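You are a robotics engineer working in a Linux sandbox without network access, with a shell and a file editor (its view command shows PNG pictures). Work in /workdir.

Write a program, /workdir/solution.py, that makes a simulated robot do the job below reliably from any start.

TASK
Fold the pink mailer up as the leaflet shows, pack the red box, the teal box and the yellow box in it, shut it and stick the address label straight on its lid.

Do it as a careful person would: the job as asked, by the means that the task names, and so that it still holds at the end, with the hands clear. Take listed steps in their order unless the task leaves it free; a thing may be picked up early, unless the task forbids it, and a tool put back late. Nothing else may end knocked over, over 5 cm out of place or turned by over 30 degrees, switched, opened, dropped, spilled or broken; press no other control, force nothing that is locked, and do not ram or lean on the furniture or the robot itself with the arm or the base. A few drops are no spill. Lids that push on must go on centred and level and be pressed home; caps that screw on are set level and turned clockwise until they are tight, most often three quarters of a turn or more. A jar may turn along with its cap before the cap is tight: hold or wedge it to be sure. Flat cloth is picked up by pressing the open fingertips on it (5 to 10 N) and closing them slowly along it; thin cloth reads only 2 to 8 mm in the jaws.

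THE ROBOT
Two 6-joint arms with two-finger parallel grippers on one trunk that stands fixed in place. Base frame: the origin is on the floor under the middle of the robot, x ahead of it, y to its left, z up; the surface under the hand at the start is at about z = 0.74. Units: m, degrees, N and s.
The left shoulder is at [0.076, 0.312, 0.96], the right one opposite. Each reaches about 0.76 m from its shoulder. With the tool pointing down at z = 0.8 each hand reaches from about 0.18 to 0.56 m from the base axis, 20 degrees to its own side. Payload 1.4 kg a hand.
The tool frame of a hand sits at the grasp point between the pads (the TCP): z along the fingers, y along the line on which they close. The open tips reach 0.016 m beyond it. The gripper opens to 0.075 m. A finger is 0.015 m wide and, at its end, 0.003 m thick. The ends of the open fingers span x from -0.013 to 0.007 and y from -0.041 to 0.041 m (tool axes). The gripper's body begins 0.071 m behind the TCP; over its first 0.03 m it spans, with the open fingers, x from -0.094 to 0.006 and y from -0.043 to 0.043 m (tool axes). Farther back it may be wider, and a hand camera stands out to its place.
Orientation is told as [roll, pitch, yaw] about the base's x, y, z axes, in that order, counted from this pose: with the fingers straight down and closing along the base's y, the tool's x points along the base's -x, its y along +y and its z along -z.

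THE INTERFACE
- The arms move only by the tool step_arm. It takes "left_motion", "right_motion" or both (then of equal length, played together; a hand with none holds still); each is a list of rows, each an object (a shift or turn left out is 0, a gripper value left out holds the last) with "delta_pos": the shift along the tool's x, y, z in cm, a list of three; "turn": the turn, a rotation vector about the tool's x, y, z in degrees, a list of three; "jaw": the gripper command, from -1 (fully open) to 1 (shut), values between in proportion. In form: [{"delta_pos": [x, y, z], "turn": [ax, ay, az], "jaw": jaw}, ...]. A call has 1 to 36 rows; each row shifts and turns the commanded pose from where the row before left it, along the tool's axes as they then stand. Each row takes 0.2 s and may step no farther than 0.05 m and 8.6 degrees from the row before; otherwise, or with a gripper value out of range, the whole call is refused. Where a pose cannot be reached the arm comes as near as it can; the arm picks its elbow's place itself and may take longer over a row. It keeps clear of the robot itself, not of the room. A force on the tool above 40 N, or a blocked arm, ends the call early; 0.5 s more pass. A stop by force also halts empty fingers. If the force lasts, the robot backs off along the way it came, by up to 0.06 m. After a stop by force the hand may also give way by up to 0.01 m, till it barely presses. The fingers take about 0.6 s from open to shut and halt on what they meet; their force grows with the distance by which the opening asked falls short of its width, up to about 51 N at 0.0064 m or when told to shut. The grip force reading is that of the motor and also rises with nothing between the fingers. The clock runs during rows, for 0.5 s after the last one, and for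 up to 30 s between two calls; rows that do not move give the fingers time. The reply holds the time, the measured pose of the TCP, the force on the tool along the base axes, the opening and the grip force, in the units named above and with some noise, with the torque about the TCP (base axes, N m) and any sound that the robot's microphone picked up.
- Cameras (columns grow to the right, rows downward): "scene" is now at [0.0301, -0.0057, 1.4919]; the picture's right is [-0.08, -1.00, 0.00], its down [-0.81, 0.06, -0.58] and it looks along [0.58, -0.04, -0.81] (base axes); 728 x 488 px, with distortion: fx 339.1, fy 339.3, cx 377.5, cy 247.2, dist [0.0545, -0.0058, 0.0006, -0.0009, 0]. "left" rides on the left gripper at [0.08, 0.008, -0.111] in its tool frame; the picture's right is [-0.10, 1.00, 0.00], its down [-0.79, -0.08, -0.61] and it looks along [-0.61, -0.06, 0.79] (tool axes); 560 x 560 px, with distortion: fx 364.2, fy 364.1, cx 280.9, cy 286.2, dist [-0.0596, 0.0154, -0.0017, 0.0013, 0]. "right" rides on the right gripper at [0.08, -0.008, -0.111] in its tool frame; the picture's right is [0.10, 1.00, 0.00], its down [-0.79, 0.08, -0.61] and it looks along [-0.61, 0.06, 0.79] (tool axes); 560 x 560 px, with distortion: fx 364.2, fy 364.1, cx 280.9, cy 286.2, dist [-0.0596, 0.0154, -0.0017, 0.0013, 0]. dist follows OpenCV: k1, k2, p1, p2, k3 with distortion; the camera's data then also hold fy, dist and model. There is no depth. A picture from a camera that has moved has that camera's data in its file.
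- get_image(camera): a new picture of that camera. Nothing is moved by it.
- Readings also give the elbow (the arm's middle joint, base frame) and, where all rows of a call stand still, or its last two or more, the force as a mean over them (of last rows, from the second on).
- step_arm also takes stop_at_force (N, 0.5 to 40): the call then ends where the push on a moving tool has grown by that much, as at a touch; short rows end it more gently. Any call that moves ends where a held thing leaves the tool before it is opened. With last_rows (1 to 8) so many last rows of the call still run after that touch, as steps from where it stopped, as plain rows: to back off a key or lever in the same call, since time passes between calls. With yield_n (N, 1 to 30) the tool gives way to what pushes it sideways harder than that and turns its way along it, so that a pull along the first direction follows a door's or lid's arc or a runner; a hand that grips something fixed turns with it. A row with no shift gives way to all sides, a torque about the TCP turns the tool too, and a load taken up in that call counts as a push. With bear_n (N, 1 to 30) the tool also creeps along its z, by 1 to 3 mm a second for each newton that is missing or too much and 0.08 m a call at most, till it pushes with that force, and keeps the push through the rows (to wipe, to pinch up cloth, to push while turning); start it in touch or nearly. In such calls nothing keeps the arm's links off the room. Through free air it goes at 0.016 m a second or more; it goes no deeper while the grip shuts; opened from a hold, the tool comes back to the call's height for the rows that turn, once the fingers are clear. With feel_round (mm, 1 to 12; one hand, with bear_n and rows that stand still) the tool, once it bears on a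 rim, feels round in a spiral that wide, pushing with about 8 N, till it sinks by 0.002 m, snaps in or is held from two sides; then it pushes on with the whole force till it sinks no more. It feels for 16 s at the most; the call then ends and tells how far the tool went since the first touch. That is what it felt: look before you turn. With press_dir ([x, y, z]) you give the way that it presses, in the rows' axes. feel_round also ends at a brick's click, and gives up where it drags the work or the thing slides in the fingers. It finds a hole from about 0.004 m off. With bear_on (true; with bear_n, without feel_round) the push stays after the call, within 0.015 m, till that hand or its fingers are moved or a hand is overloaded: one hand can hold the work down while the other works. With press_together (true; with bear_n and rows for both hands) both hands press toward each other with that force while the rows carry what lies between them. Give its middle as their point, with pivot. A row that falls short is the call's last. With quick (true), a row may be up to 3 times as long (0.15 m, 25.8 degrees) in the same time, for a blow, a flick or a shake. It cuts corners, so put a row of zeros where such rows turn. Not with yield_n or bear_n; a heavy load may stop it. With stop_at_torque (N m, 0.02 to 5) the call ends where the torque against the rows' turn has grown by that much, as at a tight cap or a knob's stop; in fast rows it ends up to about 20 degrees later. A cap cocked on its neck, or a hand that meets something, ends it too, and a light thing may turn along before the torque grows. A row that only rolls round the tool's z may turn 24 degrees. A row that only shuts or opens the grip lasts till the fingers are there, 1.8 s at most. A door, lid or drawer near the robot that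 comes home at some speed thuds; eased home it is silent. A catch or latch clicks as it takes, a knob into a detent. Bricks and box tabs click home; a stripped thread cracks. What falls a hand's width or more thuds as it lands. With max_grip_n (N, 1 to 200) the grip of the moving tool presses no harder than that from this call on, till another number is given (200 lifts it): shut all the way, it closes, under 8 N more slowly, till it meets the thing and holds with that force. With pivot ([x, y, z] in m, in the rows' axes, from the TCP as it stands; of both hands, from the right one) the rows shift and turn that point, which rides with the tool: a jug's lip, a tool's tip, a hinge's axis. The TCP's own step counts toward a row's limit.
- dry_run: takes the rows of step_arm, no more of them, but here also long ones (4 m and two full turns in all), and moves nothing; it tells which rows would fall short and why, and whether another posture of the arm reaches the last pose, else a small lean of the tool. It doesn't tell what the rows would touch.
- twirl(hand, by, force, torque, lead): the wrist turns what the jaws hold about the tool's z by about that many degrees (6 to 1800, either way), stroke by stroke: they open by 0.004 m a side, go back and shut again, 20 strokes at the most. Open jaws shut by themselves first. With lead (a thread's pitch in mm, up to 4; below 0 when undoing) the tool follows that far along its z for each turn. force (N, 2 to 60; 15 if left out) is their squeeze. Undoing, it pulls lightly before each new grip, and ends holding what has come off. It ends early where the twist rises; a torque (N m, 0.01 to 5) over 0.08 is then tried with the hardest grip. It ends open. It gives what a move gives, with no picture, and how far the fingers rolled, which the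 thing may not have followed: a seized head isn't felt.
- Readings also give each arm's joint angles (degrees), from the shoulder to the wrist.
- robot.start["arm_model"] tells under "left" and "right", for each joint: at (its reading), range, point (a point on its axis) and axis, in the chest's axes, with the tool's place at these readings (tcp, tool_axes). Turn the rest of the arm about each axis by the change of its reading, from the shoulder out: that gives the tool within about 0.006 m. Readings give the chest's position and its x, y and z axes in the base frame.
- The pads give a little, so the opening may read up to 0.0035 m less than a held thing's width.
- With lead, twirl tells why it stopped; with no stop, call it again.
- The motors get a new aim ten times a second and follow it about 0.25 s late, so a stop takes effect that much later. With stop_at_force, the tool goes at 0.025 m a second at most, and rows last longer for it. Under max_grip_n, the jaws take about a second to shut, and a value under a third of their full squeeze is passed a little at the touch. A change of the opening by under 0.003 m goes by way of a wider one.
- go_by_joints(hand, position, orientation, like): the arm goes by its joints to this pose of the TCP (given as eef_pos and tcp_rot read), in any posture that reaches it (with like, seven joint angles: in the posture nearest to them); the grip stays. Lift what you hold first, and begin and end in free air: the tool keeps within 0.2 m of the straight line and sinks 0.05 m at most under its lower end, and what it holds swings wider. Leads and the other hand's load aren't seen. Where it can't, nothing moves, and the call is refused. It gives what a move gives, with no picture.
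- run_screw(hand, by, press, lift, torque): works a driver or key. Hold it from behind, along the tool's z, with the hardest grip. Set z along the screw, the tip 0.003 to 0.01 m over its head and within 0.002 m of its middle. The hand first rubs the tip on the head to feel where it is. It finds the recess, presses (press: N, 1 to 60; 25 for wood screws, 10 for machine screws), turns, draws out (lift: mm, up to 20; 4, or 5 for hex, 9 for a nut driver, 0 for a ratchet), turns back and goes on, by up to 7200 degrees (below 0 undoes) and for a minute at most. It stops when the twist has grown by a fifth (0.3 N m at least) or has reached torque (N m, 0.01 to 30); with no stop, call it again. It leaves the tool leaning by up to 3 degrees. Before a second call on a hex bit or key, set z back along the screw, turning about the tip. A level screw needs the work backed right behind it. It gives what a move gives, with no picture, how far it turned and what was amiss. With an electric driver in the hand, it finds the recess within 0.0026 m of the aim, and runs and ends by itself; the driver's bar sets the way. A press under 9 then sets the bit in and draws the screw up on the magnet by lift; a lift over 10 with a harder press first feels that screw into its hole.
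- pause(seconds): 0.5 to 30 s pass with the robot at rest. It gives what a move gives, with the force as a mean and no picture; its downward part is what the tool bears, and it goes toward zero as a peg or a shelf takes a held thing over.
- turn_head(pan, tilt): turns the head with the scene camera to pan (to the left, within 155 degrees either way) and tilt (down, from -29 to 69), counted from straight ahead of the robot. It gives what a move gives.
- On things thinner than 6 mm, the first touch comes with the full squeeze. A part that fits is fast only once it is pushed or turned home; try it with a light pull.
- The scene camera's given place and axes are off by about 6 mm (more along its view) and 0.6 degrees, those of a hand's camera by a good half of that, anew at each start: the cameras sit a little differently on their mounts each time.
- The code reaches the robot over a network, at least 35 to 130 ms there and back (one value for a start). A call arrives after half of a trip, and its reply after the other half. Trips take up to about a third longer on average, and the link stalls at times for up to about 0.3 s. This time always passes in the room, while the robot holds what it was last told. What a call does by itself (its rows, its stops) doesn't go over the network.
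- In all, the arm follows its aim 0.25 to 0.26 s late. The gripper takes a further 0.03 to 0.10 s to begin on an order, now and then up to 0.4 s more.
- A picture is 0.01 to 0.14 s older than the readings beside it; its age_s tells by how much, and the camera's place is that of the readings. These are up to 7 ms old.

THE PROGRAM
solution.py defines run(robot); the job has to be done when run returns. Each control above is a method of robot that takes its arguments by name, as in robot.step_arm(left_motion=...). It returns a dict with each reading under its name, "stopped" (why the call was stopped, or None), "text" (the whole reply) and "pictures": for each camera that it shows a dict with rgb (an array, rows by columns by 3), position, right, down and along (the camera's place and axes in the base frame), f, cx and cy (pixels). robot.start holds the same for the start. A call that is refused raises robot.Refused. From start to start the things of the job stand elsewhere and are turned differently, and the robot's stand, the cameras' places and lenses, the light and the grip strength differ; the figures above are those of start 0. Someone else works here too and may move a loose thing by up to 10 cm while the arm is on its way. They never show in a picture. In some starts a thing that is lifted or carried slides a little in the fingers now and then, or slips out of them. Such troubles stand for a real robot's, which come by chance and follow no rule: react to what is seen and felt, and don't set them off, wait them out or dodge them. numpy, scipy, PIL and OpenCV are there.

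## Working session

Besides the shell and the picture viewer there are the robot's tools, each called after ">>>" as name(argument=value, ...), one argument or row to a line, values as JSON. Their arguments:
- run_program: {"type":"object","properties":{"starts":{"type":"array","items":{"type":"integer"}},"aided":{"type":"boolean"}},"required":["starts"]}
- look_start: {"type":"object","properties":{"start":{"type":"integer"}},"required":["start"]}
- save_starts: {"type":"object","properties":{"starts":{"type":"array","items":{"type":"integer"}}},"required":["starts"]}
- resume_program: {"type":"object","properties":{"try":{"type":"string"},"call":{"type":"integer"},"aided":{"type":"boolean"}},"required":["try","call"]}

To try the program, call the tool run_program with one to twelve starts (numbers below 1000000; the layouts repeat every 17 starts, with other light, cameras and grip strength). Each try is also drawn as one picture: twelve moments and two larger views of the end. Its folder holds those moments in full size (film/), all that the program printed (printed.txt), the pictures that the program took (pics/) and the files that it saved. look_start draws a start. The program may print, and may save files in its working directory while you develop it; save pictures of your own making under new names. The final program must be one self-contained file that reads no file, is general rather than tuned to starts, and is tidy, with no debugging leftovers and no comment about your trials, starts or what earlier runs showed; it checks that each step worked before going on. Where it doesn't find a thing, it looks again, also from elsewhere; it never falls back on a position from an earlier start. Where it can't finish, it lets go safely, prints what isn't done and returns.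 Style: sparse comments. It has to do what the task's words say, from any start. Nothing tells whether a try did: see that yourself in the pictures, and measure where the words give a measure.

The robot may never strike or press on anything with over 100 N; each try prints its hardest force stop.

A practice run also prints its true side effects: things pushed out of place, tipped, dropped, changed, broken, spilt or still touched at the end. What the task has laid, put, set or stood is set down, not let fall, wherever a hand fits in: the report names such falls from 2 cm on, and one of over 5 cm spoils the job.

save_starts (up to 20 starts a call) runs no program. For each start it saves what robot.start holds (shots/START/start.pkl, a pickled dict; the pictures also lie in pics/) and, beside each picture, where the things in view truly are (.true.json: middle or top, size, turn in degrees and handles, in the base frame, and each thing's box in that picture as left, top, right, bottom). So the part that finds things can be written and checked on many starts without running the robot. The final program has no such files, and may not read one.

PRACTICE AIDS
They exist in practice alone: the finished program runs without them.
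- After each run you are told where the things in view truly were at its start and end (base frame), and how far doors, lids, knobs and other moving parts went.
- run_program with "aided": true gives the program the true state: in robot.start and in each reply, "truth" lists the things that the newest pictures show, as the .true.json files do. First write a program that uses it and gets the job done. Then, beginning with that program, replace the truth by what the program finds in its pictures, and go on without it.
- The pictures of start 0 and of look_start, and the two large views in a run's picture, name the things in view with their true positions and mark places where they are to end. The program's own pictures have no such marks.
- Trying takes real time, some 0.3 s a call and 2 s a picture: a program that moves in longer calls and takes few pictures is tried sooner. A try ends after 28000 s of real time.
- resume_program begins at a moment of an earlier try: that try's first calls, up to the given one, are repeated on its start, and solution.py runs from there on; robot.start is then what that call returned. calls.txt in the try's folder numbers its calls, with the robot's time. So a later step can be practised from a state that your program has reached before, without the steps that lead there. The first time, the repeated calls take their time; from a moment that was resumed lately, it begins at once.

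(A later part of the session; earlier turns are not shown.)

```bash
cd /workdir; cat src/h_fold.py src/m_run.py; cat body.py
```

```text
def arc(radius, deg):
    return np.array([radius * np.cos(np.radians(deg)), 0, radius * np.sin(np.radians(deg))])


def ways(rig, creases, points, arms=None, alone=0):
    return [Way(Frame(rig, arm, *crease, flip), points, alone) for crease in creases for arm in arms or rig.arms for flip in (1, -1)]


def holds(rig, spots, hands):
    options = [Way(Frame(rig, arm), [(*spot, 0, hand)]) for arm in rig.arms for spot in spots for hand in hands]
    return [way for way in options if keeps_off(way, 0, rig.mailer, NAMES[1:5])] or options


def bearing_on(x, y, z, force):
    """Points that let a fingertip land before it begins to press."""
    return [(x, y, z, None, None, (0, 0, -f)) for f in (0, 1.5, 3, force)]


def press(hold, force):
    x, y, _, hand = hold.points[0]
    hold.frame.reach((x - 22, y, 95, hand, SHUT))
    check(hold.frame)
    hold.frame.go((x, y, 60), (x, y, 12), free=True)
    hold.frame.go(*bearing_on(x, y, 0, force), speed=0.05, tag='press')


def swing(m, hand, until, most):
    """Turns a panel about its crease with a fingertip that keeps to its arc and pushes as hard as it must. Gives the angle reached."""
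    extra, deg = 0.7, bearing(m.tip()[::2])
    while deg < until and extra + deg / 35 < most:
        goal = min(deg + 24, until + 6)
        push = arc(extra + goal / 35, goal + 90) - arc(goal < 60, goal)
        m.go((*arc(np.interp(goal, [5, 30, 60], [57, 52, 49]), goal), hand, None, tuple(push)), speed=0.08, tag='swing')
        deg = bearing(m.tip()[::2])
        extra += np.clip((goal - deg) / 8, 0.2, 2)
    return deg


EDGES = {'front': (61.5, [(-56, v, 180) for v in (-45, 45)]), 'flap': (56.2, [(227.3, v, 0) for v in (-35, 35)])}


def pinch_job(rig, name):
    length, creases = EDGES[name]
    return [ways(rig, creases, [(length - 35, 0, 0, (90, 0, 0)), (length + 3, 0, 0), (length - 42, 0, 20, (90, -40, 0))])]


def pinch(m, length, lean):
    """One fingertip bears on the card by the crease, the other grips the free edge and is rolled up with it.
    Gives the opening, less the panel's length, before and after the roll."""
    arm, x = m.arm, length - 32.5
    m.go((x, 0, 20, (90, lean, 0)), (x, 0, 9), speed=0.05, free=True)
    m.go(*bearing_on(x, 0, -1, 27 - m.rig.tries), speed=0.04)
    for force in (16, 20, 25):
        m.go((x, 0, -1, None, length / 1000 - 0.014), wait=3, max_grip_n=force, tag='squeeze')
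        slack = arm.width * 1000 - length
        if slack < 8:
            break
    inner = TIP + Y * m.flip * arm.width / 2
    m.go((m.tip()[0] - arm.width * 500, 0, 0, (90, -42, 0), None, (0, 0, -25)), spin=25, max_grip_n=12, point=inner, tag='rolled')
    return slack, arm.width * 1000 - length


def raise_edge(rig, name, later):
    arrange(rig, later, pinch_job(rig, name))
    m, length = arrange(rig, pinch_job(rig, name), later)[0].frame, EDGES[name][0]
    arm, lean, shapes = m.arm, 0.7, [{name: 18}, {name: 0}]
    above = (length - 32, 0, 45, (90, 0, 0), OPEN)
    m.reach(above)
    check(m)
    rig.expect(*shapes, {name: 40})
    for _ in range(6):
        slack = grip = -20
        with suppress(Stop):
            slack, grip = pinch(m, length, lean)
        x, _, z = m.local(arm.aim()[0] + arm.aim()[1] @ (TIP - arm.point))
        m.go((x, 0, z, None, arm.width, FREE), (x + 10, 0, z + 12, None, OPEN))
        m.go((x + 12, 0, 55), above, max_grip_n=200, free=True)
        fit = sight(m, shapes)
        note('   pinch', lean, slack, grip, angles())
        if not fit or grip > -7 or fit.state[name] > 11:
            break
        lean = np.clip(lean + (-1.2 if slack < -2 else 0.7), -2, 3.5)
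    m.go((length - 20, 0, 80))
    overlook(rig)
    return rig.mailer[name] > 9


def front_job(rig):
    sweeps = [[(76, 0, 5, (90, lean, 0)), (56, 0, 5), *[arc(49, a) for a in (45, 80, 115, 150)]] for lean in (28, 18)]
    if rig.mailer['back'] < 20:
        spots, leans = [(32, v) for v in (-55, 55)], ((25, 0), (15, 20), (15, -20), (0, 30), (0, -30))
    else:
        spots, leans = [(20, v) for v in (-70, 70)], ((-4, 0), (-4, 16), (-4, -16), (-4, 30), (-4, -30))
    return [[way for sweep in sweeps for way in ways(rig, [(-56, v, 180) for v in (-55, 55)], sweep)],
            holds(rig, spots, [(h, *lean) for h in (90, -90) for lean in leans])]


def front_wall(rig, until):
    """Swings the front wall up to an angle, from which it springs back about half way."""
    if rig.mailer['front'] < 9 and not raise_edge(rig, 'front', front_job(rig)):
        return
    work, hold = arrange(rig, front_job(rig), *([ears_job(rig, 1)] if rig.mailer['back'] > 20 else []))
    m, start, rest = work.frame, work.points[0], (until - 7) * 0.55
    m.reach((76, 0, 70, start[3], SHUT))
    press(hold, 13)
    check(m)
    m.go(start, speed=0.08, free=True)
    rig.expect({'front': rest, 'Lfront ear': -3, 'Rfront ear': -3}, {'front': 15})
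    m.go(work.points[1] if rig.mailer['front'] < 35 else arc(54, 25), speed=0.08)
    deg = swing(m, None, until, 10)
    m.go((*arc(49, deg - 15), None, None, FREE), *[arc(52, a) for a in range(int(deg) - 40, 60, -30)], (50, 0, 90), tag='back')
    x, y = hold.points[0][:2]
    hold.frame.go((x, y, 0, None, None, FREE), (x - 10, y, 100), free=True)
    overlook(rig)
    if rig.mailer['front'] > 35 and deg > until - 8:
        rig.mailer['front'] = np.clip(rig.mailer['front'], rest - 3, rest + 3)
        return True


SCOOP = [(224, 0, 10, (90, 25, 0), 0.036), (193, 0, 11), (185, 0, 50), (166, 0, 97, (90, 25, 0, 22))]
LIFT = [(deg, (90, lean, 0, 22)) for deg, lean in ((30, 25), (48, 22), (66, 15), (85, 5), (104, -4))]
BEHIND = [(190, 0, 175, (90, 25, 0, 22), SHUT), (212, 0, 125), (205, 0, 60, (90, 30, 0)), (180, 0, 14, (90, 33, 0)), (135, 0, 12), (60, 0, 32), arc(48, 68)]
OVER = [(*arc(48, 85), (90, 30, 0)), (*arc(48, 118), (90, 22, 0)), arc(48, 135)]


def back_job(rig):
    return [ways(rig, [(56, v, 0) for v in (-40, 0, 40)], [arc(48, 166).tolist() + [OVER[1][3]], *SCOOP, *[(*arc(208, deg), hand) for deg, hand in LIFT], *BEHIND, *OVER], alone=1),
            holds(rig, [(-12, v) for v in (-55, 55)], [(h, x, y) for h in (90, -90) for x, y in ((-26, 0), (-24, 20), (-24, -20))])]


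def pull_up(m):
    """Scoops up the flap, and pulls the lid and the back wall upright by it."""
    m.go(SCOOP[0], speed=0.08, free=True)
    m.go(*SCOOP[1:], speed=0.08, tag='scoop')
    clamp(m, (176, 0, 91))
    for deg, hand in LIFT:
        m.go((*arc(norm(m.tip()[::2]), deg), hand, None, tuple(arc(2, deg))), speed=0.1)
    radius = norm(m.tip()[::2])
    m.go((*arc(radius, 85), (90, 8, 0, 22), None, FREE), (*arc(radius, 68), (90, 20, 0, 22)))
    m.go((*arc(radius, 68), None, 0.03), arc(radius + 50, 62), tag='off')
    if not look(m.rig, [{'back': 38, 'lid': 2, 'flap': 4}, {'back': 2, 'lid': 0, 'flap': 15}]) or m.rig.mailer['back'] < 20:
        raise Trouble('the back wall did not stay up')


def back_wall(rig):
    """Lifts the back wall, then pushes it over from behind."""
    flat = rig.mailer['back'] < 20
    if flat and rig.mailer['flap'] < 9 and not raise_edge(rig, 'flap', back_job(rig)):
        return
    work, hold = arrange(rig, back_job(rig))
    m = work.frame
    m.reach((SCOOP[0][0], 0, 60, *SCOOP[0][3:]) if flat else (240, 0, 170, *BEHIND[0][3:]))
    press(hold, 13)
    check(m)
    ears = {side + 'back ear': -5 for side in 'LR'}
    rig.expect({'back': 80, 'lid': -5, 'flap': 2, **ears}, {'back': 45, 'lid': 0, 'flap': 3}, {'back': 0, 'lid': 0, 'flap': 15})
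    if flat:
        pull_up(m)
    wider = max(0, arc(227, rig.mailer['back'])[0] - 174)
    m.go(*[(x + wider, *rest) for x, *rest in BEHIND[:4]], free=True, tag='behind')
    m.go(*BEHIND[4:], speed=0.08, tag='up')
    swing(m, OVER[0][3], 95, 9)
    deg = swing(m, OVER[1][3], 130, 14)
    x, y = hold.points[0][:2]
    if deg > 122:
        m.go((*arc(48, deg + 5), None, None, (-4, 0, -6)), tag='bear')
        hold.frame.go((x, y, 3, None, None, FREE), (x - 36, y, 75), (x - 140, y, 110), tag='gone')
        for force in (8, 11, 14, 17, 20, 22):
            m.go((*arc(48, 160 if force == 8 else 166), None, None, (-1, 0, -force)), speed=0.08, tag='over')
            if m.tip()[2] < 5:
                break
        m.go((*arc(48, 160), None, None, (0, 0, -2)), (*arc(48, 140), None, None, FREE))
    m.go((*arc(50, 115), None, None, FREE), (*arc(52, 85), (90, 30, 0)), arc(60, 50), (90, 0, 50), (120, 0, 140), tag='back')
    if deg <= 122:
        raise Trouble('the back wall could not be pushed over')
    overlook(rig)
    return rig.mailer['back'] > 66 - 2 * rig.tries


def prepare(rig):
    rig.call('turn_head', pan=0, tilt=60)
    park(rig, *rig.arms)
    find_blank(rig)
    return True


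def tune(rig, side):
    before = place_of(rig.mailer)
    calibrate(rig, rig.left if side > 0 else rig.right)
    overlook(rig)
    return apart(place_of(rig.mailer), before) < 0.003


STEPS = [('find the mailer', prepare), ('calibrate the left arm', tune, 1), ('calibrate the right arm', tune, -1),
         ('raise the front wall', front_wall, 96), ('fold the back wall', back_wall), ('crease the front wall', front_wall, 146),
         ('fold the left ears in', ears, 1), ('fold the right ears in', ears, -1),
         ('roll the right wall', side_wall, -1), ('roll the left wall', side_wall, 1),
         *[(f'pack the {name} box', pack, name) for name in GOODS],
         ('fold the left wing', wing, 1), ('fold the right wing', wing, -1), ('shut the lid', shut), ('stick the label on', stick_label)]


def attempt(rig, act, args):
    """Does a step once; after trouble, the hands draw back and the mailer is looked over."""
    try:
        return act(rig, *args)
    except Hopeless:
        raise
    except Trouble as trouble:
        note('TROUBLE', trouble, mtruth(), angles())
        withdraw(rig)
        if act is not prepare:
            with suppress(Stop):
                overlook(rig)


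def work(rig):
    again = 0
    for k, (name, act, *args) in enumerate(STEPS):
        if name in rig.done: continue
        try:
            for rig.tries in range(7):
                note('--', name, rig.tries or '')
                if attempt(rig, act, args):
                    break
                again += 1
                mark(rig, name + ' (not yet)')
                if again > GIVE_UP or rig.tries >= EACH: raise Hopeless('given up')
            else:
                raise Hopeless('it failed again and again')
        except Hopeless as trouble:
            note('TROUBLE hopeless', trouble, mtruth(), angles())
            withdraw(rig)
            return [step[0] for step in STEPS[k:]]
        rig.done.add(name)
        mark(rig, name)
    return []
GIVE_UP, EACH = 7, 3
def run(robot):
    rig = Rig(robot); restore(rig)
    left = work(rig)
    print('LEFT', left[:1], angles(), goods() if 'pack the teal box' in rig.done else '')
```

```bash
cd /workdir; cat src/d_rig.py src/b_model.py dbg.py
```

```text
OPEN, SHUT = 0.075, 0.0


class Arm:
    """Turns true poses of a point of the hand into rows, allowing for the arm's errors and its joints' friction."""

    def __init__(self, name, reply):
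        self.name, self.side = name, 1 if name == 'left' else -1
        self.error, self.lag, self.bias, self.point = np.zeros(20), LAG.copy(), np.zeros(6), TIP
        self.read(reply)
        self.opening, self.load = self.width, 0
        self.sync()

    def read(self, reply):
        self.raw = np.array(reply[self.name + '_eef_pos']), Rot.from_euler('xyz', reply[self.name + '_tcp_rot'], degrees=True).as_matrix() @ DOWN
        self.q = solve(self.side, *self.raw)[0]
        self.width = reply[self.name + '_grip_width']
        self.force = np.array(reply[self.name + '_wrist_force'])

    def sync(self):
        """After a stop the commanded pose is not known, and is inferred from where the arm rests."""
        self.want, self.lead, self.push, self.lost = self.q, np.zeros(6), np.zeros(3), True
        self.sent = chain(self.side, self.q - self.bias)[:2]

    def learn(self):
        if self.lost:
            self.sent = chain(self.side, self.q + self.lead * self.lag - self.bias)[:2]
        else:
            self.bias = np.clip(self.bias + self.q - self.want, -3, 3)
        self.want, self.lost = self.q, False

    def pose(self, q=None):
        p, R = true_pose(self.side, self.q if q is None else q, self.error)
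        return p + R @ self.point, R

    def aim(self):
        return self.pose(self.want)

    def room(self, tip, R):
        """Degrees (or mm of stretch) by which the arm stays within its range at these poses of its tip."""
        q, stretch = solve(self.side, tip - R @ TIP - self.error[6:9], R)
        q = q - self.error[:6]
        return np.minimum(np.minimum(q - LOW, HIGH - q).min(-1), stretch + 5)

    def steps(self, path, speed, spin):
        """path: (place, axes, opening, push in N), None for what stays; gives the same for each row."""
        last, out = (*self.aim(), self.opening, self.push), []
        for point in path:
            p0, R0, w0, f0 = last
            p, R, w, f = last = [old if new is None else new for old, new in zip_longest(last, point)]
            by = turn_of(R0.T @ R)
            n = int(max(1, np.ceil(max(norm(p - p0) / speed, norm(by) / spin, norm((f - f0) * [4, 4, 1]) / 50) / 0.2 - 1e-3)))
            out += [(p0 + (p - p0) * k, R0 @ turn(by, k), w0 + (w - w0) * k, f0 + (f - f0) * k) for k in np.arange(1, n + 1) / n]
        return out

    def give(self, q, push):
        if not push.any():
            return 0
        lever = np.array([self.pose(q + d)[0] for d in 0.1 * np.eye(6)]) - self.pose(q)[0]
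        return np.degrees(lever / np.radians(0.1) @ push / STIFF)

    def row(self, p, R, opening, push):
        q = np.clip(true_joints(self.side, p - R @ self.point, R, self.error), LOW + 1, HIGH - 1)
        self.lead = np.clip(self.lead + (q - self.want) / 0.1, -1, 1)
        self.want, self.opening, self.push = q, opening, push
        p, R, _ = chain(self.side, np.clip(q + self.give(q, push) + self.lead * self.lag - self.bias, LOW + 0.5, HIGH - 0.5))
        p0, R0 = self.sent
        shift, by = R0.T @ (p - p0), turn_of(R0.T @ R)
        k = 1 / max(1, norm(shift) / 0.0495, norm(by) / 8.5)
        self.sent = p0 + R0 @ shift * k, R0 @ turn(by, k)
        return {'delta_pos': (shift * k * 100).tolist(), 'turn': (by * k).tolist(), 'jaw': float(np.clip(1 - 2 * opening / OPEN, -1, 1))}

    def parts(self):
        p, R = true_pose(self.side, self.q, self.error)
        j = chain(self.side, self.q)[2]
        return [P @ R.T + p for P in hand_parts(self.width)] + [rod(j[2], j[3], 0.045), rod(j[1] + 0.05 * Z, j[2], 0.042), rod(j[0], j[1], 0.055)]

    def camera(self, q, mount, error):
        p, R = true_pose(self.side, q, error)
        return p + R @ (mount[0] + error[14:17]), R @ turn(error[17:]) @ mount[1]


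class Rig:
    def __init__(self, robot):
        self.robot = robot
        self.left, self.right = self.arms = Arm('left', robot.start), Arm('right', robot.start)
        self.scene_error = np.zeros(6)
        self.mailer = {**dict.fromkeys(NAMES[1:], 0), 'x': 0.4, 'y': -0.1, 'a': 0.0}
        self.table = Table(0.19, [])
        self.clicks, self.whites = 0, {}
        self.loose, self.shapes, self.done, self.carried = set(), [], set(), None
        self.tries, self.chance = 0, np.random.RandomState(0)

    def whim(self, *shape):
        """Noise for choices, so that a step that has failed is done otherwise the next time."""
        return self.chance.uniform(0, 2 * self.tries, shape)

    def expect(self, *shapes):
        """The angles that some creases may have when the mailer is next looked over, the likeliest first."""
        self.shapes = shapes
        self.loose.update(*shapes)

    def fix(self, angles):
        self.mailer.update(angles)
        self.loose -= set(angles)

    def call(self, name, **args):
        reply = getattr(self.robot, name)(**args)
        for arm in self.arms if name != 'get_image' else ():
            arm.read(reply)
        self.clicks += sum(line.count('click') for line in reply['text'].split('\n') if line.startswith('heard'))
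        return reply

    def other(self, arm):
        return self.left if arm is self.right else self.right

    def move(self, paths, speed=0.15, spin=30, wait=0, free=False, point=TIP, **options):
        """paths: arm -> path. With free, the hands end touching nothing, and what they miss their aim by is learnt."""
        for arm in paths:
            arm.point = point
        steps = {arm: arm.steps(path, speed, spin) for arm, path in paths.items()}
        count = max(map(len, steps.values())) + wait
        first = 0
        while first < count:
            rows = {arm.name + '_motion': [arm.row(*s[min(k, len(s) - 1)]) for k in range(first, min(first + 36, count))] for arm, s in steps.items()}
            reply = self.call('step_arm', **rows, **options)
            why, text = reply['stopped'] or '', reply['text']
            short = {name: float(by) for name, by in re.findall(r'(\w+) hand out of reach.*?short by ([\d.]+)', text)}
            cut = [arm for arm in self.arms if why and (arm in steps or f'({arm.name} hand)' in text) or short.get(arm.name, 0) > 0.012]
            for arm in self.arms:
                arm.lost |= arm.name in short
            for arm in cut:
                arm.sync()
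            if cut and 'left the tool' not in why:
                raise Stop(why or 'a pose was out of reach')
            first += max(1, int(re.search(r'in row (\d+)|$', text)[1] or 1)) if cut else 36
        for arm in steps if free else ():
            arm.learn()

    def view(self, arm=None):
        name = arm.name if arm else 'scene'
        view = View(self.call('get_image', camera=name)['pictures'][name])
        if arm:
            p, R = arm.raw
            view.mount = R.T @ (view.p - p), R.T @ view.R
            view.p, view.R = arm.camera(arm.q, view.mount, arm.error)
            view.pivot = arm.pose()[0] - view.p
            view.hide(arm.parts()[:7] + self.other(arm).parts())
        else:
            view.p, view.R = view.moved(self.scene_error)
            view.hide(self.left.parts() + self.right.parts())
        view.white = self.whites.get(name)
        return view


class Frame:
    """One hand at a point of the mailer, or of another thing. Places are in mm; x is turned by `way`, y is mirrored if `flip` is -1."""

    def __init__(self, rig, arm, u=0, v=0, way=0, flip=1, thing=None):
        self.rig, self.arm, self.flip, self.thing = rig, arm, flip, thing
        self.at, self.way = np.array([u, v, 0]) / 1000, turn(Z, way)
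        self.mirror = np.array([1, flip, 1])

    def pose(self, m=None):
        m = m or self.thing or self.rig.mailer
        Q = turn(Z, m['a'])
        return np.array([m['x'], m['y'], TABLE + m.get('z', 0)]) + Q @ self.at, Q @ self.way

    def path(self, points, m=None):
        """points: (x, y, z[, hand, as axes or as for tool()[, opening[, push]]]), None for what stays."""
        origin, axes = self.pose(m)
        out = []
        for x, y, z, hand, opening, push in ((*p, None, None, None)[:6] for p in points):
            R = None if hand is None else axes @ (axes_of(hand) * np.outer(self.mirror, self.mirror))
            out.append((origin + axes @ (self.mirror * [x, y, z]) / 1000, R, opening, push and axes @ (self.mirror * push)))
        return out

    def local(self, p):
        origin, axes = self.pose()
        return (p - origin) @ axes * self.mirror * 1000

    def tip(self):
        return self.local(self.arm.pose()[0])

    def go(self, *points, **options):
        return self.rig.move({self.arm: self.path(points)}, **options)

    def reach(self, point):
        travel(self.rig, {self.arm: self.path([point])[0]})


def rect(u0, u1, v0, v1):
    return [(u0, v0), (u1, v0), (u1, v1), (u0, v1)]


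def mirrored(half):
    return half + [(u, -v) for u, v in half[::-1]]


def blank():
    """name: parent, a point of the crease, its direction, outline; mm, u towards the lid, v to the left."""
    panels = {
        'base': (None, (0, 0), (0, 1), rect(-56, 56, -90.7, 90.7)),
        'front': ('base', (-56, 0), (0, 1), mirrored([(-56, 88.5), (-117.5, 88.5), (-117.5, 10), (-110, 7), (-107, 1)])),
        'back': ('base', (56, 0), (0, -1), rect(56, 118, -88.5, 88.5)),
        'lid': ('back', (118, 0), (0, -1), rect(118, 227.3, -82.7, 82.7)),
        'flap': ('lid', (227.3, 0), (0, -1), mirrored([(227.3, 78), (265, 78), (274, 75.5), (281, 69), (283.5, 60)]))}
    ear = [(57.5, 88.5), (115.5, 88.5), (115.5, 108), (111, 120), (100, 138.6), (57.5, 138.6)]
    wing = [(120, 82.7), (222, 82.7), (203, 136), (165, 136), (149, 126), (136, 113.5), (124.5, 99)]
    for n, s in (('L', 1), ('R', -1)):
        for name, parent, v, shape in (
                ('front ear', 'front', 88.5, [(-u, v) for u, v in ear]), ('back ear', 'back', 88.5, ear),
                ('outer', 'base', 90.7, rect(-57, 57, 90.7, 152.3)), ('top', n + 'outer', 152.3, rect(-54, 54, 152.3, 157)),
                ('inner', n + 'top', 157, [(-53.6, 157), (53.6, 157), (50.8, 217), (-50.8, 217)]), ('wing', 'lid', 82.7, wing)):
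            panels[n + name] = (parent, (0, s * v), (s, 0), [(u, s * w) for u, w in shape])
    return panels


PANELS = blank()
NAMES = list(PANELS)
HOME = {'x': 0, 'y': 0, 'a': 0}
SIDES = {1: 'L', -1: 'R'}


def rim_samples():
    out = []
    for i, (_, _, _, shape) in enumerate(PANELS.values()):
        shape = np.array(shape, float)
        for a, b in zip(shape, np.roll(shape, -1, 0)):
            n = int(norm(b - a) / 5)
            out += [[i, *(a + (b - a) * (k + 0.5) / n), 0, *((b - a) / norm(b - a)), 0] for k in range(n)]
    out = np.array(out)
    return out[:, 0].astype(int), out[:, 1:4] / 1000, out[:, 4:]


RIM_PANEL, RIM, RIM_DIR = rim_samples()


def frames(state):
    """Pose of each panel; state holds x, y, a (the way to the lid) and the angles of the creases."""
    out = {'base': (turn(Z, state['a']), np.array([state['x'], state['y'], TABLE + 0.0008]))}
    for name in NAMES[1:]:
        parent, at, axis, _ = PANELS[name]
        R, t = out[parent]
        if state.get(name):
            Q, at = turn([*axis, 0], state[name]), np.array([*at, 0]) / 1000
            R, t = R @ Q, t + R @ (at - Q @ at)
        out[name] = (R, t)
    return out


def outlines(state):
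    return [np.array(PANELS[name][3]) / 1000 @ R[:, :2].T + t for name, (R, t) in frames(state).items()]


def spot(state, name, u, v):
    """Where a point of a panel is, in mm from the middle of the base."""
    R, t = frames({**state, **HOME})[name]
    return R @ [u, v, 0] + (t - TABLE * Z) * 1000


def rim(state):
    R, t = (np.array(x)[RIM_PANEL] for x in zip(*frames(state).values()))
    return np.einsum('nij,nj->ni', R, RIM) + t, np.einsum('nij,nj->ni', R, RIM_DIR)


def surface(state, names=NAMES):
    """Points all over the panels."""
    k = np.linspace(0, 1, 6)[:, None, None]
    P = rim(state)[0]
    return np.vstack([(P[RIM_PANEL == i][::2] * k + P[RIM_PANEL == i].mean(0) * (1 - k)).reshape(-1, 3) for i in map(NAMES.index, names)])


import pickle, sys
np.set_printoptions(precision=1, suppress=True, linewidth=250)
TRUTH = {}
SAVED, WAS = {}, {}
LAST = [None]
def fmt(x):
    if isinstance(x, (float, np.floating)): return f'{x:.2f}'.rstrip('0').rstrip('.')
    if isinstance(x, np.ndarray): return '[' + ' '.join(f'{v:.1f}'.replace('-0.0', '0').replace('.0', '') for v in x.ravel()) + ']'
    return str(x)
def note(*a):
    with open('log.txt', 'a') as f: print(*map(fmt, a), file=f)
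def short(n): return 'LID' if n == 'lid' else ''.join(w[0] for w in (n[0] + ' ' + n[1:] if n[0] in 'LR' else n).split()).upper()
def angles(): return ' '.join(f"{short(n)}{t['now']:.0f}{'' if t['fresh'] else '?'}" for n, t in sorted(TRUTH.items()) if 'now' in t and abs(t['now']) > 1.5 and t['fresh'] and (short(n) in ('LID', 'TF', 'BW') or abs(t['now'] - 90) > 2.6))
def mtruth():
    m = TRUTH.get('pink mailer')
    return '' if m is None else f"M{m['centre'][0]*1000:.0f},{m['centre'][1]*1000:.0f},{wrap(m['yaw']+90):.0f}" + (f"/{m['tilt']:.0f}" if m['tilt'] > 0.5 else '')
def goods():
    m = TRUTH.get('pink mailer')
    if not m: return ''
    Q = turn(Z, m['yaw'] + 90)
    if not m['fresh'] and TRUTH.get('lid', {}).get('now', 0) > 85: m = dict(m, centre=TRUTH['lid']['centre'])
    return ' '.join(f"{n[0]}{fmt(((np.array(t['centre']) - [*m['centre'][:2], TABLE]) @ Q * 1000).round())}{wrap(t['yaw'] - m['yaw']):.0f}/{t['tilt']:.0f}{'' if t['fresh'] else '?'}" for n in ('teal box', 'yellow box', 'red box', 'address label') for t in [TRUTH.get(n)] if t)
_call, _move = Rig.call, Rig.move
def call(self, name, **args):
    r = _call(self, name, **args); self.calls = getattr(self, 'calls', 0) + 1; self.clock = r.get('clock', getattr(self, 'clock', 0))
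    LAST[0] = r
    for t in TRUTH.values(): t['fresh'] = False
    for t in r.get('truth', []):
        if 'centre' not in t: continue
        was = WAS.setdefault(t['name'], t['centre'])
        if 'mailer' not in t['name'] and norm(np.subtract(was, t['centre'])) > (0.04 if 'cloth' in t['name'] else 0.004) and not (t['name'].split()[0] in GOODS and 'box' in t['name'] and (self.left.load or t['centre'][2] > 0.765 or norm(np.subtract(t['centre'][:2], place_of(self.mailer)[:2])) < 0.15)) and not ('address' in t['name'] and 'shut the lid' in self.done):
            note('   ** moved', t['name'], np.subtract(t['centre'], was) * 1000); WAS[t['name']] = t['centre']
    for t in r.get('truth', []): TRUTH[t['name'].replace('pink mailer ', '')] = dict(t, fresh=True)
    known = ('clock', 'left_', 'right_', 'chest', 'head pan', 'left joints allow', 'right joints allow', 'stops so far')
    x = [l[:170] for l in r.get('text', '').split('\n') if not l.startswith(known)]
    if name == 'step_arm' and x: note('   >>', x)
    return r
def move(self, paths, speed=0.15, spin=30, tag=None, **k):
    for arm, path in paths.items():
        arm.point = k.get('point', TIP)
        m = min(arm.room(p + R @ (TIP - arm.point), R) for p, R, *_ in arm.steps(path, speed, spin))
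        if m < 1: note('!! room', arm.name, round(m), tag)
    ok = _move(self, paths, speed, spin, **k)
    if tag:
        f = Frame(self, None); A = f.pose()[1]
        note(f'{tag:8s}', *[x for arm in list(paths)[:1] for x in (arm.name[0], 'c', f.local(arm.aim()[0]).round(), 'd', ((arm.pose()[0] - arm.aim()[0]) @ A * 1000).round(), 'w', round(arm.width * 1000, 1), 'F', (arm.force @ A).round())], '|', mtruth(), angles())
    return ok
_view = Rig.view
def view(self, arm=None):
    v = _view(self, arm); self.nview = getattr(self, 'nview', 0) + 1
    d = {k: x for k, x in v.__dict__.items() if k not in ('rgb', 'log', 'red', 'hidden')}
    d.update(rgb=cv2.imencode('.png', v.rgb)[1], hidden=cv2.imencode('.png', v.hidden)[1], state=dict(self.mailer), truth=dict(TRUTH), cam=arm.name if arm else 'scene', hands=[(a.pose(), a.width) for a in self.arms])
    pickle.dump(d, open(f'v{self.nview:03d}.pkl', 'wb')); return v
Rig.call, Rig.move, Rig.view = call, move, view
def mark(rig, name):
    SAVED[rig.clock] = pickle.dumps((name, {k: v.__dict__ if k == 'table' else v for k, v in rig.__dict__.items() if k not in ('robot', 'arms', 'left', 'right')}, [a.__dict__ for a in rig.arms]))
    pickle.dump(SAVED, open('state.pkl', 'wb')); note(f'== {name}: call {rig.calls} t {rig.clock} view {rig.nview}', mtruth(), angles(), goods() if 'pack the teal box' in rig.done else '')
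def restore(rig):
    if 'STATE' not in globals(): return None
    st = pickle.loads(STATE); k = min(st, key=lambda t: abs(t - rig.robot.start['clock']))
    if rig.robot.start['clock'] < 0.5: return None
    assert abs(k - rig.robot.start['clock']) < 0.7, (list(st), rig.robot.start['clock'])
    name, d, arms = pickle.loads(st[k]); rig.__dict__.update(d); rig.table = Table.__new__(Table); rig.table.__dict__.update(d['table']); SAVED.update({t: v for t, v in st.items() if t <= k})
    for a, x in zip(rig.arms, arms): a.lost = False; a.__dict__.update(x)
    note('resumed after', name); return name
```

```bash
cd /workdir; sed -n 55,140p runs/091_start4/log.txt | cut -c1-200
```

```text
carry left 1 (-58, -45, 32, (90, 0, 0)) 25
   peek 41 l [1 -1.6 -0.3] e [0 0.1 0.8 0 -0.1 0] 103 0.93 | M429,16,-68
clamp    l c [-56 -44 31] d [13 2 10] w 1.5 F [0 0 3] | M439,4,-67 FW87
led      l c [-76 -41 33] d [16 0 9] w 1.5 F [2 1 2] | M432,15,-69/1 FW86
   look 42 s [7.8 -21.5 0.6] LFE4 RFE-1 F51 293 1 | M433,11,-69 
goal [425 40 -70] 0.17 7.79 36
carry left 1 (-58, -45, 32, (90, 0, 0)) 25
   peek 43 l [0.4 -1.6 -0.3] e [0 0.1 1.1 -0.1 0 0] 97 0.89 | M433,11,-69
clamp    l c [-57 -45 31] d [17 2 11] w 1.6 F [1 0 2] | M443,-4,-68/1 FW86
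led      l c [-81 -44 33] d [16 0 9] w 1.6 F [2 2 4] | M432,15,-69/1 FW86
   look 44 s [9 -24.5 1.3] LFE4 RFE-2 F51 295 1 | M434,8,-68 
goal [425 40 -70] -4.24 7.79 40
carry left 1 (-58, -45, 32, (90, 0, 0)) 25
   peek 45 l [0.7 -1.6 -0.3] e [0 0.1 1.4 -0.1 0 0] 106 0.94 | M434,8,-68
clamp    l c [-56 -45 31] d [16 2 12] w 1.5 F [0 0 0] | M446,-7,-68/1 FW86
led      l c [-85 -43 33] d [18 1 10] w 1.6 F [3 0 4] | M433,14,-69/2 FW85 ROW2
   look 46 s [8.7 -23.3 1.2] LFE4 RFE-2 F51 295 1 | M434,9,-68 
goal [425 40 -70] -3.23 7.79 40
carry left 1 (-58, -45, 32, (90, 0, 0)) 25
   peek 47 l [1 -1.4 -0.2] e [0 0.1 1.2 -0.1 -0.1 0] 104 0.93 | M434,9,-68
clamp    l c [-56 -44 31] d [12 1 11] w 1.5 F [0 0 4] | M442,-2,-68 FW87
led      l c [-84 -44 33] d [16 1 10] w 1.5 F [2 0 3] | M432,16,-69/1 FW86
   look 48 s [8.2 -22.1 1.4] LFE4 RFE-3 F51 295 1 | M433,11,-68 
goal [425 40 -70] -3.91 7.79 40
carry left 1 (-58, -45, 32, (90, 0, 0)) 25
   peek 49 l [1.3 -1.5 -0.3] e [-0.1 0.1 1.6 -0.1 -0.1 0] 104 0.94 | M433,11,-68
clamp    l c [-56 -44 30] d [14 2 9] w 1.6 F [-1 1 3] | M443,-3,-68 FW87
led      l c [-83 -43 32] d [12 1 8] w 1.6 F [3 1 3] | M430,19,-69/1 FW87
   look 50 s [6.5 -18.7 1.2] LFE4 RFE-2 F51 294 0.99 | M432,14,-69 
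goal [425 40 -70] -0.96 7.79 40
carry left 1 (-58, -45, 32, (90, 0, 0)) 25
   peek 51 l [1.1 -1.7 -0.2] e [0 0.1 0.8 -0.1 -0.1 0] 100 0.92 | M432,14,-69
clamp    l c [-56 -44 31] d [15 2 11] w 1.5 F [0 1 4] | M443,-1,-68 FW86
led      l c [-79 -43 33] d [15 1 10] w 1.5 F [2 0 4] | M433,16,-69/1 FW86
   look 52 s [9 -20.2 0.8] LFE3 RFE-3 F51 294 1 | M434,13,-69 
TROUBLE the mailer could not be brought within reach M434,13,-69 FW52
   look 53 s [0 0 0] LFE3 RFE-3 F51 294 1 | M434,13,-69 
== fold the back wall (not yet): call 158 t 245.4 view 53 M434,13,-69 FW52 
-- fold the back wall 1
goal [425 40 -70] -1.17 7.79 40
carry left 1 (-58, -45, 32, (90, 0, 15)) 25
   peek 54 l [-1.8 -1.5 0] e [0.1 0.1 0.5 0 -0.1 0] 73 0.76 | M434,13,-69
clamp    l c [-57 -47 31] d [11 2 9] w 1.6 F [1 0 1] | M443,4,-68/1 FW87
led      l c [-81 -45 33] d [8 -3 7] w 1.6 F [0 0 1] | M427,24,-69 
   look 55 s [5.7 -16.7 1.2] LFE3 RFE-3 F51 295 1 | M431,16,-69 
goal [425 40 -70] -0.22 7.79 40
carry left 1 (-58, -45, 32, (90, 0, -10)) 25
   peek 56 l [1.5 -0.7 -0.3] e [-0.1 0 1.1 0 0.1 0] 103 0.92 | M431,16,-69
clamp    l c [-57 -43 31] d [16 4 9] w 1.6 F [0 1 3] | M444,3,-68 FW87
led      l c [-77 -43 33] d [16 2 8] w 1.6 F [3 0 2] | M433,15,-70/1 FW86
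   look 57 s [9.4 -23.9 0.8] LFE3 RFE-3 F51 293 1 | M435,9,-69 
goal [410 40 -70] -1.93 7.54 24
carry left -1 (-58, -45, 32, (-90, 0, 0)) 25
   peek 58 l [1.4 -1.4 -0.3] e [-0.1 0.1 1 -0.1 0 0] 86 0.9 | M435,9,-69
clamp    l c [-56 46 31] d [11 0 10] w 1.6 F [0 0 2] | M441,-3,-68 FW87
led      l c [-88 31 33] d [11 -1 8] w 1.6 F [3 2 2] | M413,19,-69 FW87
   look 59 s [6 -18.3 0] LFE3 RFE-3 F51 291 1 | M416,14,-70 
goal [425 40 -70] -2.53 7.79 28
carry right 1 (-58, -45, 32, (90, 0, -10)) 25
   peek 60 r [1.8 2.1 -0.1] e [-0.1 -0.1 0.1 0 0.1 0] 107 1 | M416,14,-70
clamp    r c [-59 -42 32] d [0 2 8] w 1.4 F [-1 1 0] | M422,20,-69/3 BW2 FW87
led      r c [-72 -30 34] d [2 1 1] w 1.4 F [1 -2 0] | M429,30,-70/1 
   look 61 s [7.7 -13.8 1.1] LFE3 RFE-2 F51 294 1 | M433,19,-69 
goal [425 40 -70] -0.54 7.79 40
carry left -1 (-58, -45, 32, (-90, 0, 0)) 25
   peek 62 l [2 -1.7 -0.2] e [-0.1 0.1 0.6 0 0 0] 87 0.9 | M433,19,-69
clamp    l c [-55 46 31] d [11 1 9] w 1.6 F [-2 0 1] | M441,7,-68 FW87
led      l c [-73 44 33] d [11 -2 7] w 1.6 F [2 2 2] | M426,19,-69 FW87
   look 63 s [5.1 -19.4 -0.3] LFE3 RFE-2 F51 291 1 | M430,13,-70 
goal [425 40 -70] -2.36 7.79 40
carry right 1 (-58, -45, 32, (90, 0, -10)) 25
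   peek 64 r [1.4 2.1 0] e [-0.1 -0.1 -0.3 -0.1 0.1 0] 106 1 | M430,13,-70
clamp    r c [-60 -43 32] d [5 -1 6] w 1.5 F [-1 -1 1] | M433,12,-69/2 BW2 FW86
led      r c [-78 -44 34] d [3 2 0] w 1.5 F [3 -3 1] | M430,30,-70/1 
   look 65 s [7.9 -13.3 1.3] LFE3 RFE-3 F51 292 1 | M433,19,-68 
goal [425 40 -70] -1.55 7.26 40
carry left -1 (-58, -45, 32, (-90, 0, 0)) 25
   peek 66 l [1.7 -1.5 -0.2] e [-0.1 0.1 0.8 -0.1 0 0] 88 0.92 | M433,19,-68
clamp    l c [-56 46 31] d [11 2 12] w 1.5 F [0 0 1] | M443,8,-69/1 FW87
led      l c [-72 44 33] d [11 -1 9] w 1.6 F [2 1 2] | M430,20,-69 FW86
   look 67 s [8.3 -18 -0.3] LFE3 RFE-3 F51 293 1 | M434,15,-70 
TROUBLE the mailer could not be brought within reach M434,15,-70 FW52
   look 68 s [0 0 0] LFE3 RFE-2 F51 293 1 | M434,15,-70 
== fold the back wall (not yet): call 215 t 341.4 view 68 M434,15,-70 FW52 
-- fold the back wall 2
goal [425 40 -70] -0.58 7.79 40
```

```bash
cd /workdir; echo S10; sed -n 18,75p runs/091_start10/log.txt | cut -c1-170; echo S3; sed -n 25,62p runs/091_start3/log.txt | cut -c1-170
```

```text
S10
   pinch 0.7 4.4 -9.3 FW13
   look 30 s [-3.8 -2 -0.2] F12 283 0.96 | M446,54,38 FW13
   ways 2 16 24.38
   peek 31 l [-0.2 -2.8 -0.2] e [0 0.1 0.6 0.2 -0.1 0] 110 1 | M446,54,38
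press    l c [30 53 -1] d [-1 1 2] w 0 F [0 0 15] | M446,54,38 FW13
   peek 32 r [-1.4 -2.1 0] e [0.1 0.1 1.1 0.1 -0.1 0] 95 0.9 | M446,54,38
swing    r c [-106 -56 22] d [-1 -1 1] w 0 F [-3 0 0] | M446,55,38 FW33
swing    r c [-90 -56 37] d [4 -1 6] w 0 F [-1 0 -2] | M446,55,38 FW60
swing    r c [-65 -56 47] d [13 -2 11] w 0 F [-3 2 0] | M446,55,38 FW96
back     r c [-109 -56 89] d [2 1 2] w 0 F [1 1 0] | M446,55,38 FW47
   look 33 s [0.4 0 0.2] LFE-1 RFE0 F47 280 0.96 | M446,55,38 FW47
== raise the front wall: call 78 t 102.0 view 33 M446,55,38 FW47 
-- fold the back wall 
goal [440 -60 70] -99 7 16
carry right -1 (-58, -45, 32, (90, 0, 0)) 25
   peek 34 r [-1.7 -1.3 0] e [0.1 0.1 2.6 0.1 0 0] 104 0.95 | M446,55,38
   ** moved red box [4 6 0]
   ** moved teal box [3 3 0]
clamp    r c [-60 45 29] d [14 -1 13] w 1.5 F [0 1 1] | M457,63,38/1 FW86
   ** moved red box [-102 -91 0]
   ** moved teal box [-73 -50 0]
   ** moved yellow box [-44 -9 -1]
led      r c [-144 -76 31] d [16 1 10] w 1.5 F [3 1 2] | M456,-43,68/2 FW86 LBE2 LOW2
   ** moved purple gift board [-70 -47 0]
   look 35 s [14.1 12.1 -2.8] LFE-2 RFE0 F47 280 0.94 | M456,-43,68 
goal [440 -80 70] -20.37 0.13 8
carry right -1 (-58, -45, 32, (90, 0, 0)) 25
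   peek 36 r [-0.5 -0.7 0.1] e [0 0 2.3 0.1 0.1 0] 109 0.99 | M456,-43,68
   ** moved red box [4 3 0]
clamp    r c [-59 45 30] d [8 -2 8] w 1.5 F [-1 0 2] | M467,-37,68/1 FW87
   ** moved red box [-16 -17 0]
   ** moved teal box [-7 -10 0]
   ** moved yellow box [-1 -6 0]
led      r c [-95 43 32] d [17 -3 7] w 1.5 F [4 0 2] | M457,-59,70/2 FW86 LOW2
   ** moved purple gift board [-7 -10 0]
   look 37 s [15.4 15.7 -1] LFE-2 RFE1 F48 286 0.96 | M457,-59,70 
goal [440 -80 70] -9.95 0.7 8
carry right -1 (-58, -45, 32, (90, 0, 0)) 25
   peek 38 r [-1.7 -3.3 -0.2] e [0.1 0.1 2.2 0.3 0 0] 100 0.94 | M457,-59,70
   ** moved red box [5 6 0]
   ** moved teal box [3 4 0]
clamp    r c [-62 46 30] d [7 -4 9] w 1.5 F [-1 -1 2] | M464,-57,69/1 FW87
   ** moved red box [-5 -5 0]
   ** moved teal box [-4 -3 0]
led      r c [-79 53 32] d [14 -7 8] w 1.5 F [2 -1 1] | M456,-62,69/2 FW86 LBE2 LOW2
   look 39 s [13.6 12.9 -1.8] LFE-2 RFE1 F48 292 0.98 | M455,-62,69 
goal [395 20 -120] -13.43 -0.35 0
carry left -1 (-58, -45, 32, (90, 0, -25)) 16
   peek 40 l [2.3 -2.1 -0.1] e [-0.1 0.1 0.7 0.1 0 0] 108 0.94 | M455,-62,69
clamp    l c [-59 42 31] d [-1 -4 11] w 1.5 F [0 -1 1] | M459,-68,69/1 
   ** moved red box [92 77 -2]
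   ** moved teal box [64 45 -1]
   ** moved yellow box [35 13 0]
led      l c [140 86 33] d [-4 -13 6] w 1.9 F [0 1 2] | M460,22,-36 FW86
   ** moved purple gift board [64 46 -1]
   look 41 s [24.6 -10.1 4.3] LFE6 RFE0 F43 286 0.98 | M466,18,-37 
goal [410 -100 80] -99 0.7 8
carry left -1 (-58, -45, 32, (90, 0, -25)) 25
S3
squeeze  r c [-85 -51 0] d [2 3 -6] w 69.7 F [-1 2 27] | M438,-283,102 
squeeze  r c [-85 -51 0] d [1 3 -5] w 67.9 F [-2 -1 26] | M438,-283,102 
rolled   r c [-50 -51 1] d [8 3 -10] w 48.9 F [1 -1 21] | M439,-283,102 FW13
   peek 32 r [5.6 -2.4 -0.3] e [-0.2 0.1 -2.1 -0.1 0.1 0] F13 71 0.96 | M439,-284,102
   pinch 0.7 6.4 -12.6 FW13
   look 33 s [1.2 -2.4 -0.3] F14 295 1 | M439,-284,102 FW13
goal [410 -280 100] -0.61 12.38 16
drag [195 50 0] [-25 -175 0] 25
   look 34 s [0.3 0.1 0.1] F13 171 0.91 | M439,-284,102 
dragged  l c [201 51 0] d [0 0 0] w 0 F [-3 -1 5] | M438,-283,101 
   look 35 s [4.5 -0.7 0.7] F13 295 1 | M438,-283,101 
   ways 10 10 2.05
!! room right -6 None
!! room left -24 None
   >> ["left hand out of reach, approached as far as the arm can: row 24 (row 24: the arm can't take that pose from this posture; short by 0.008 m and 3.0 degrees)"]
   peek 36 l [6 -15.5 -1.3] e [-0.2 0.6 -15.7 0.4 -0.2 0] 80 0.92 | M438,-283,101
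!! room left -7 None
!! room left -13 press
press    l c [22 53 15] d [20 9 -14] w 0 F [-2 -1 7] | M438,-282,101 FW13
   peek 37 r [17.1 -3.4 0.3] e [-0.7 0.1 -6.7 -0.2 0 0] 68 0.8 | M438,-282,101
!! room right -17 None
   >> ['stopped in row 2 (right hand): the force on the tool passed its limit at 40 N (the readings are from after the stop); the commanded pose is now the measured one']
TROUBLE stopped in row 2 (right hand): the force on the tool passed its limit at 40 N (the readings are from after the stop); the commanded pose is now the measured one M
!! room left -5 None
!! room right -22 None
   look 38 s [0.8 -0.1 0] LFE-3 RFE-1 F14 298 1 | M439,-283,101 FW13
== raise the front wall (not yet): call 99 t 146.2 view 38 M439,-283,101 FW13 
-- raise the front wall 1
goal [410 -280 100] 1.17 12.38 16
drag [195 50 0] [-25 -175 0] 25
   look 39 s [0.4 0 0] LFE-3 RFE-1 F13 144 0.84 | M439,-283,101 
dragged  l c [200 53 0] d [0 4 0] w 0 F [-1 -3 5] | M431,-281,100 FW13
   look 40 s [-3.2 1.2 -0.3] LFE-3 RFE-1 F14 293 1 | M430,-280,100 
   ways 10 10 12.77
!! room left -17 None
   peek 41 l [-0.4 -5.2 -0.3] e [0 0.2 -2.8 0 -0.2 0] 82 0.93 | M430,-280,100
press    l c [27 56 3] d [-1 3 -2] w 0 F [-2 0 8] | M430,-281,100 FW13
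   peek 42 r [6.6 0.1 0.3] e [-0.3 0 -3.3 -0.1 -0.1 0] 81 0.98 | M430,-281,100
```

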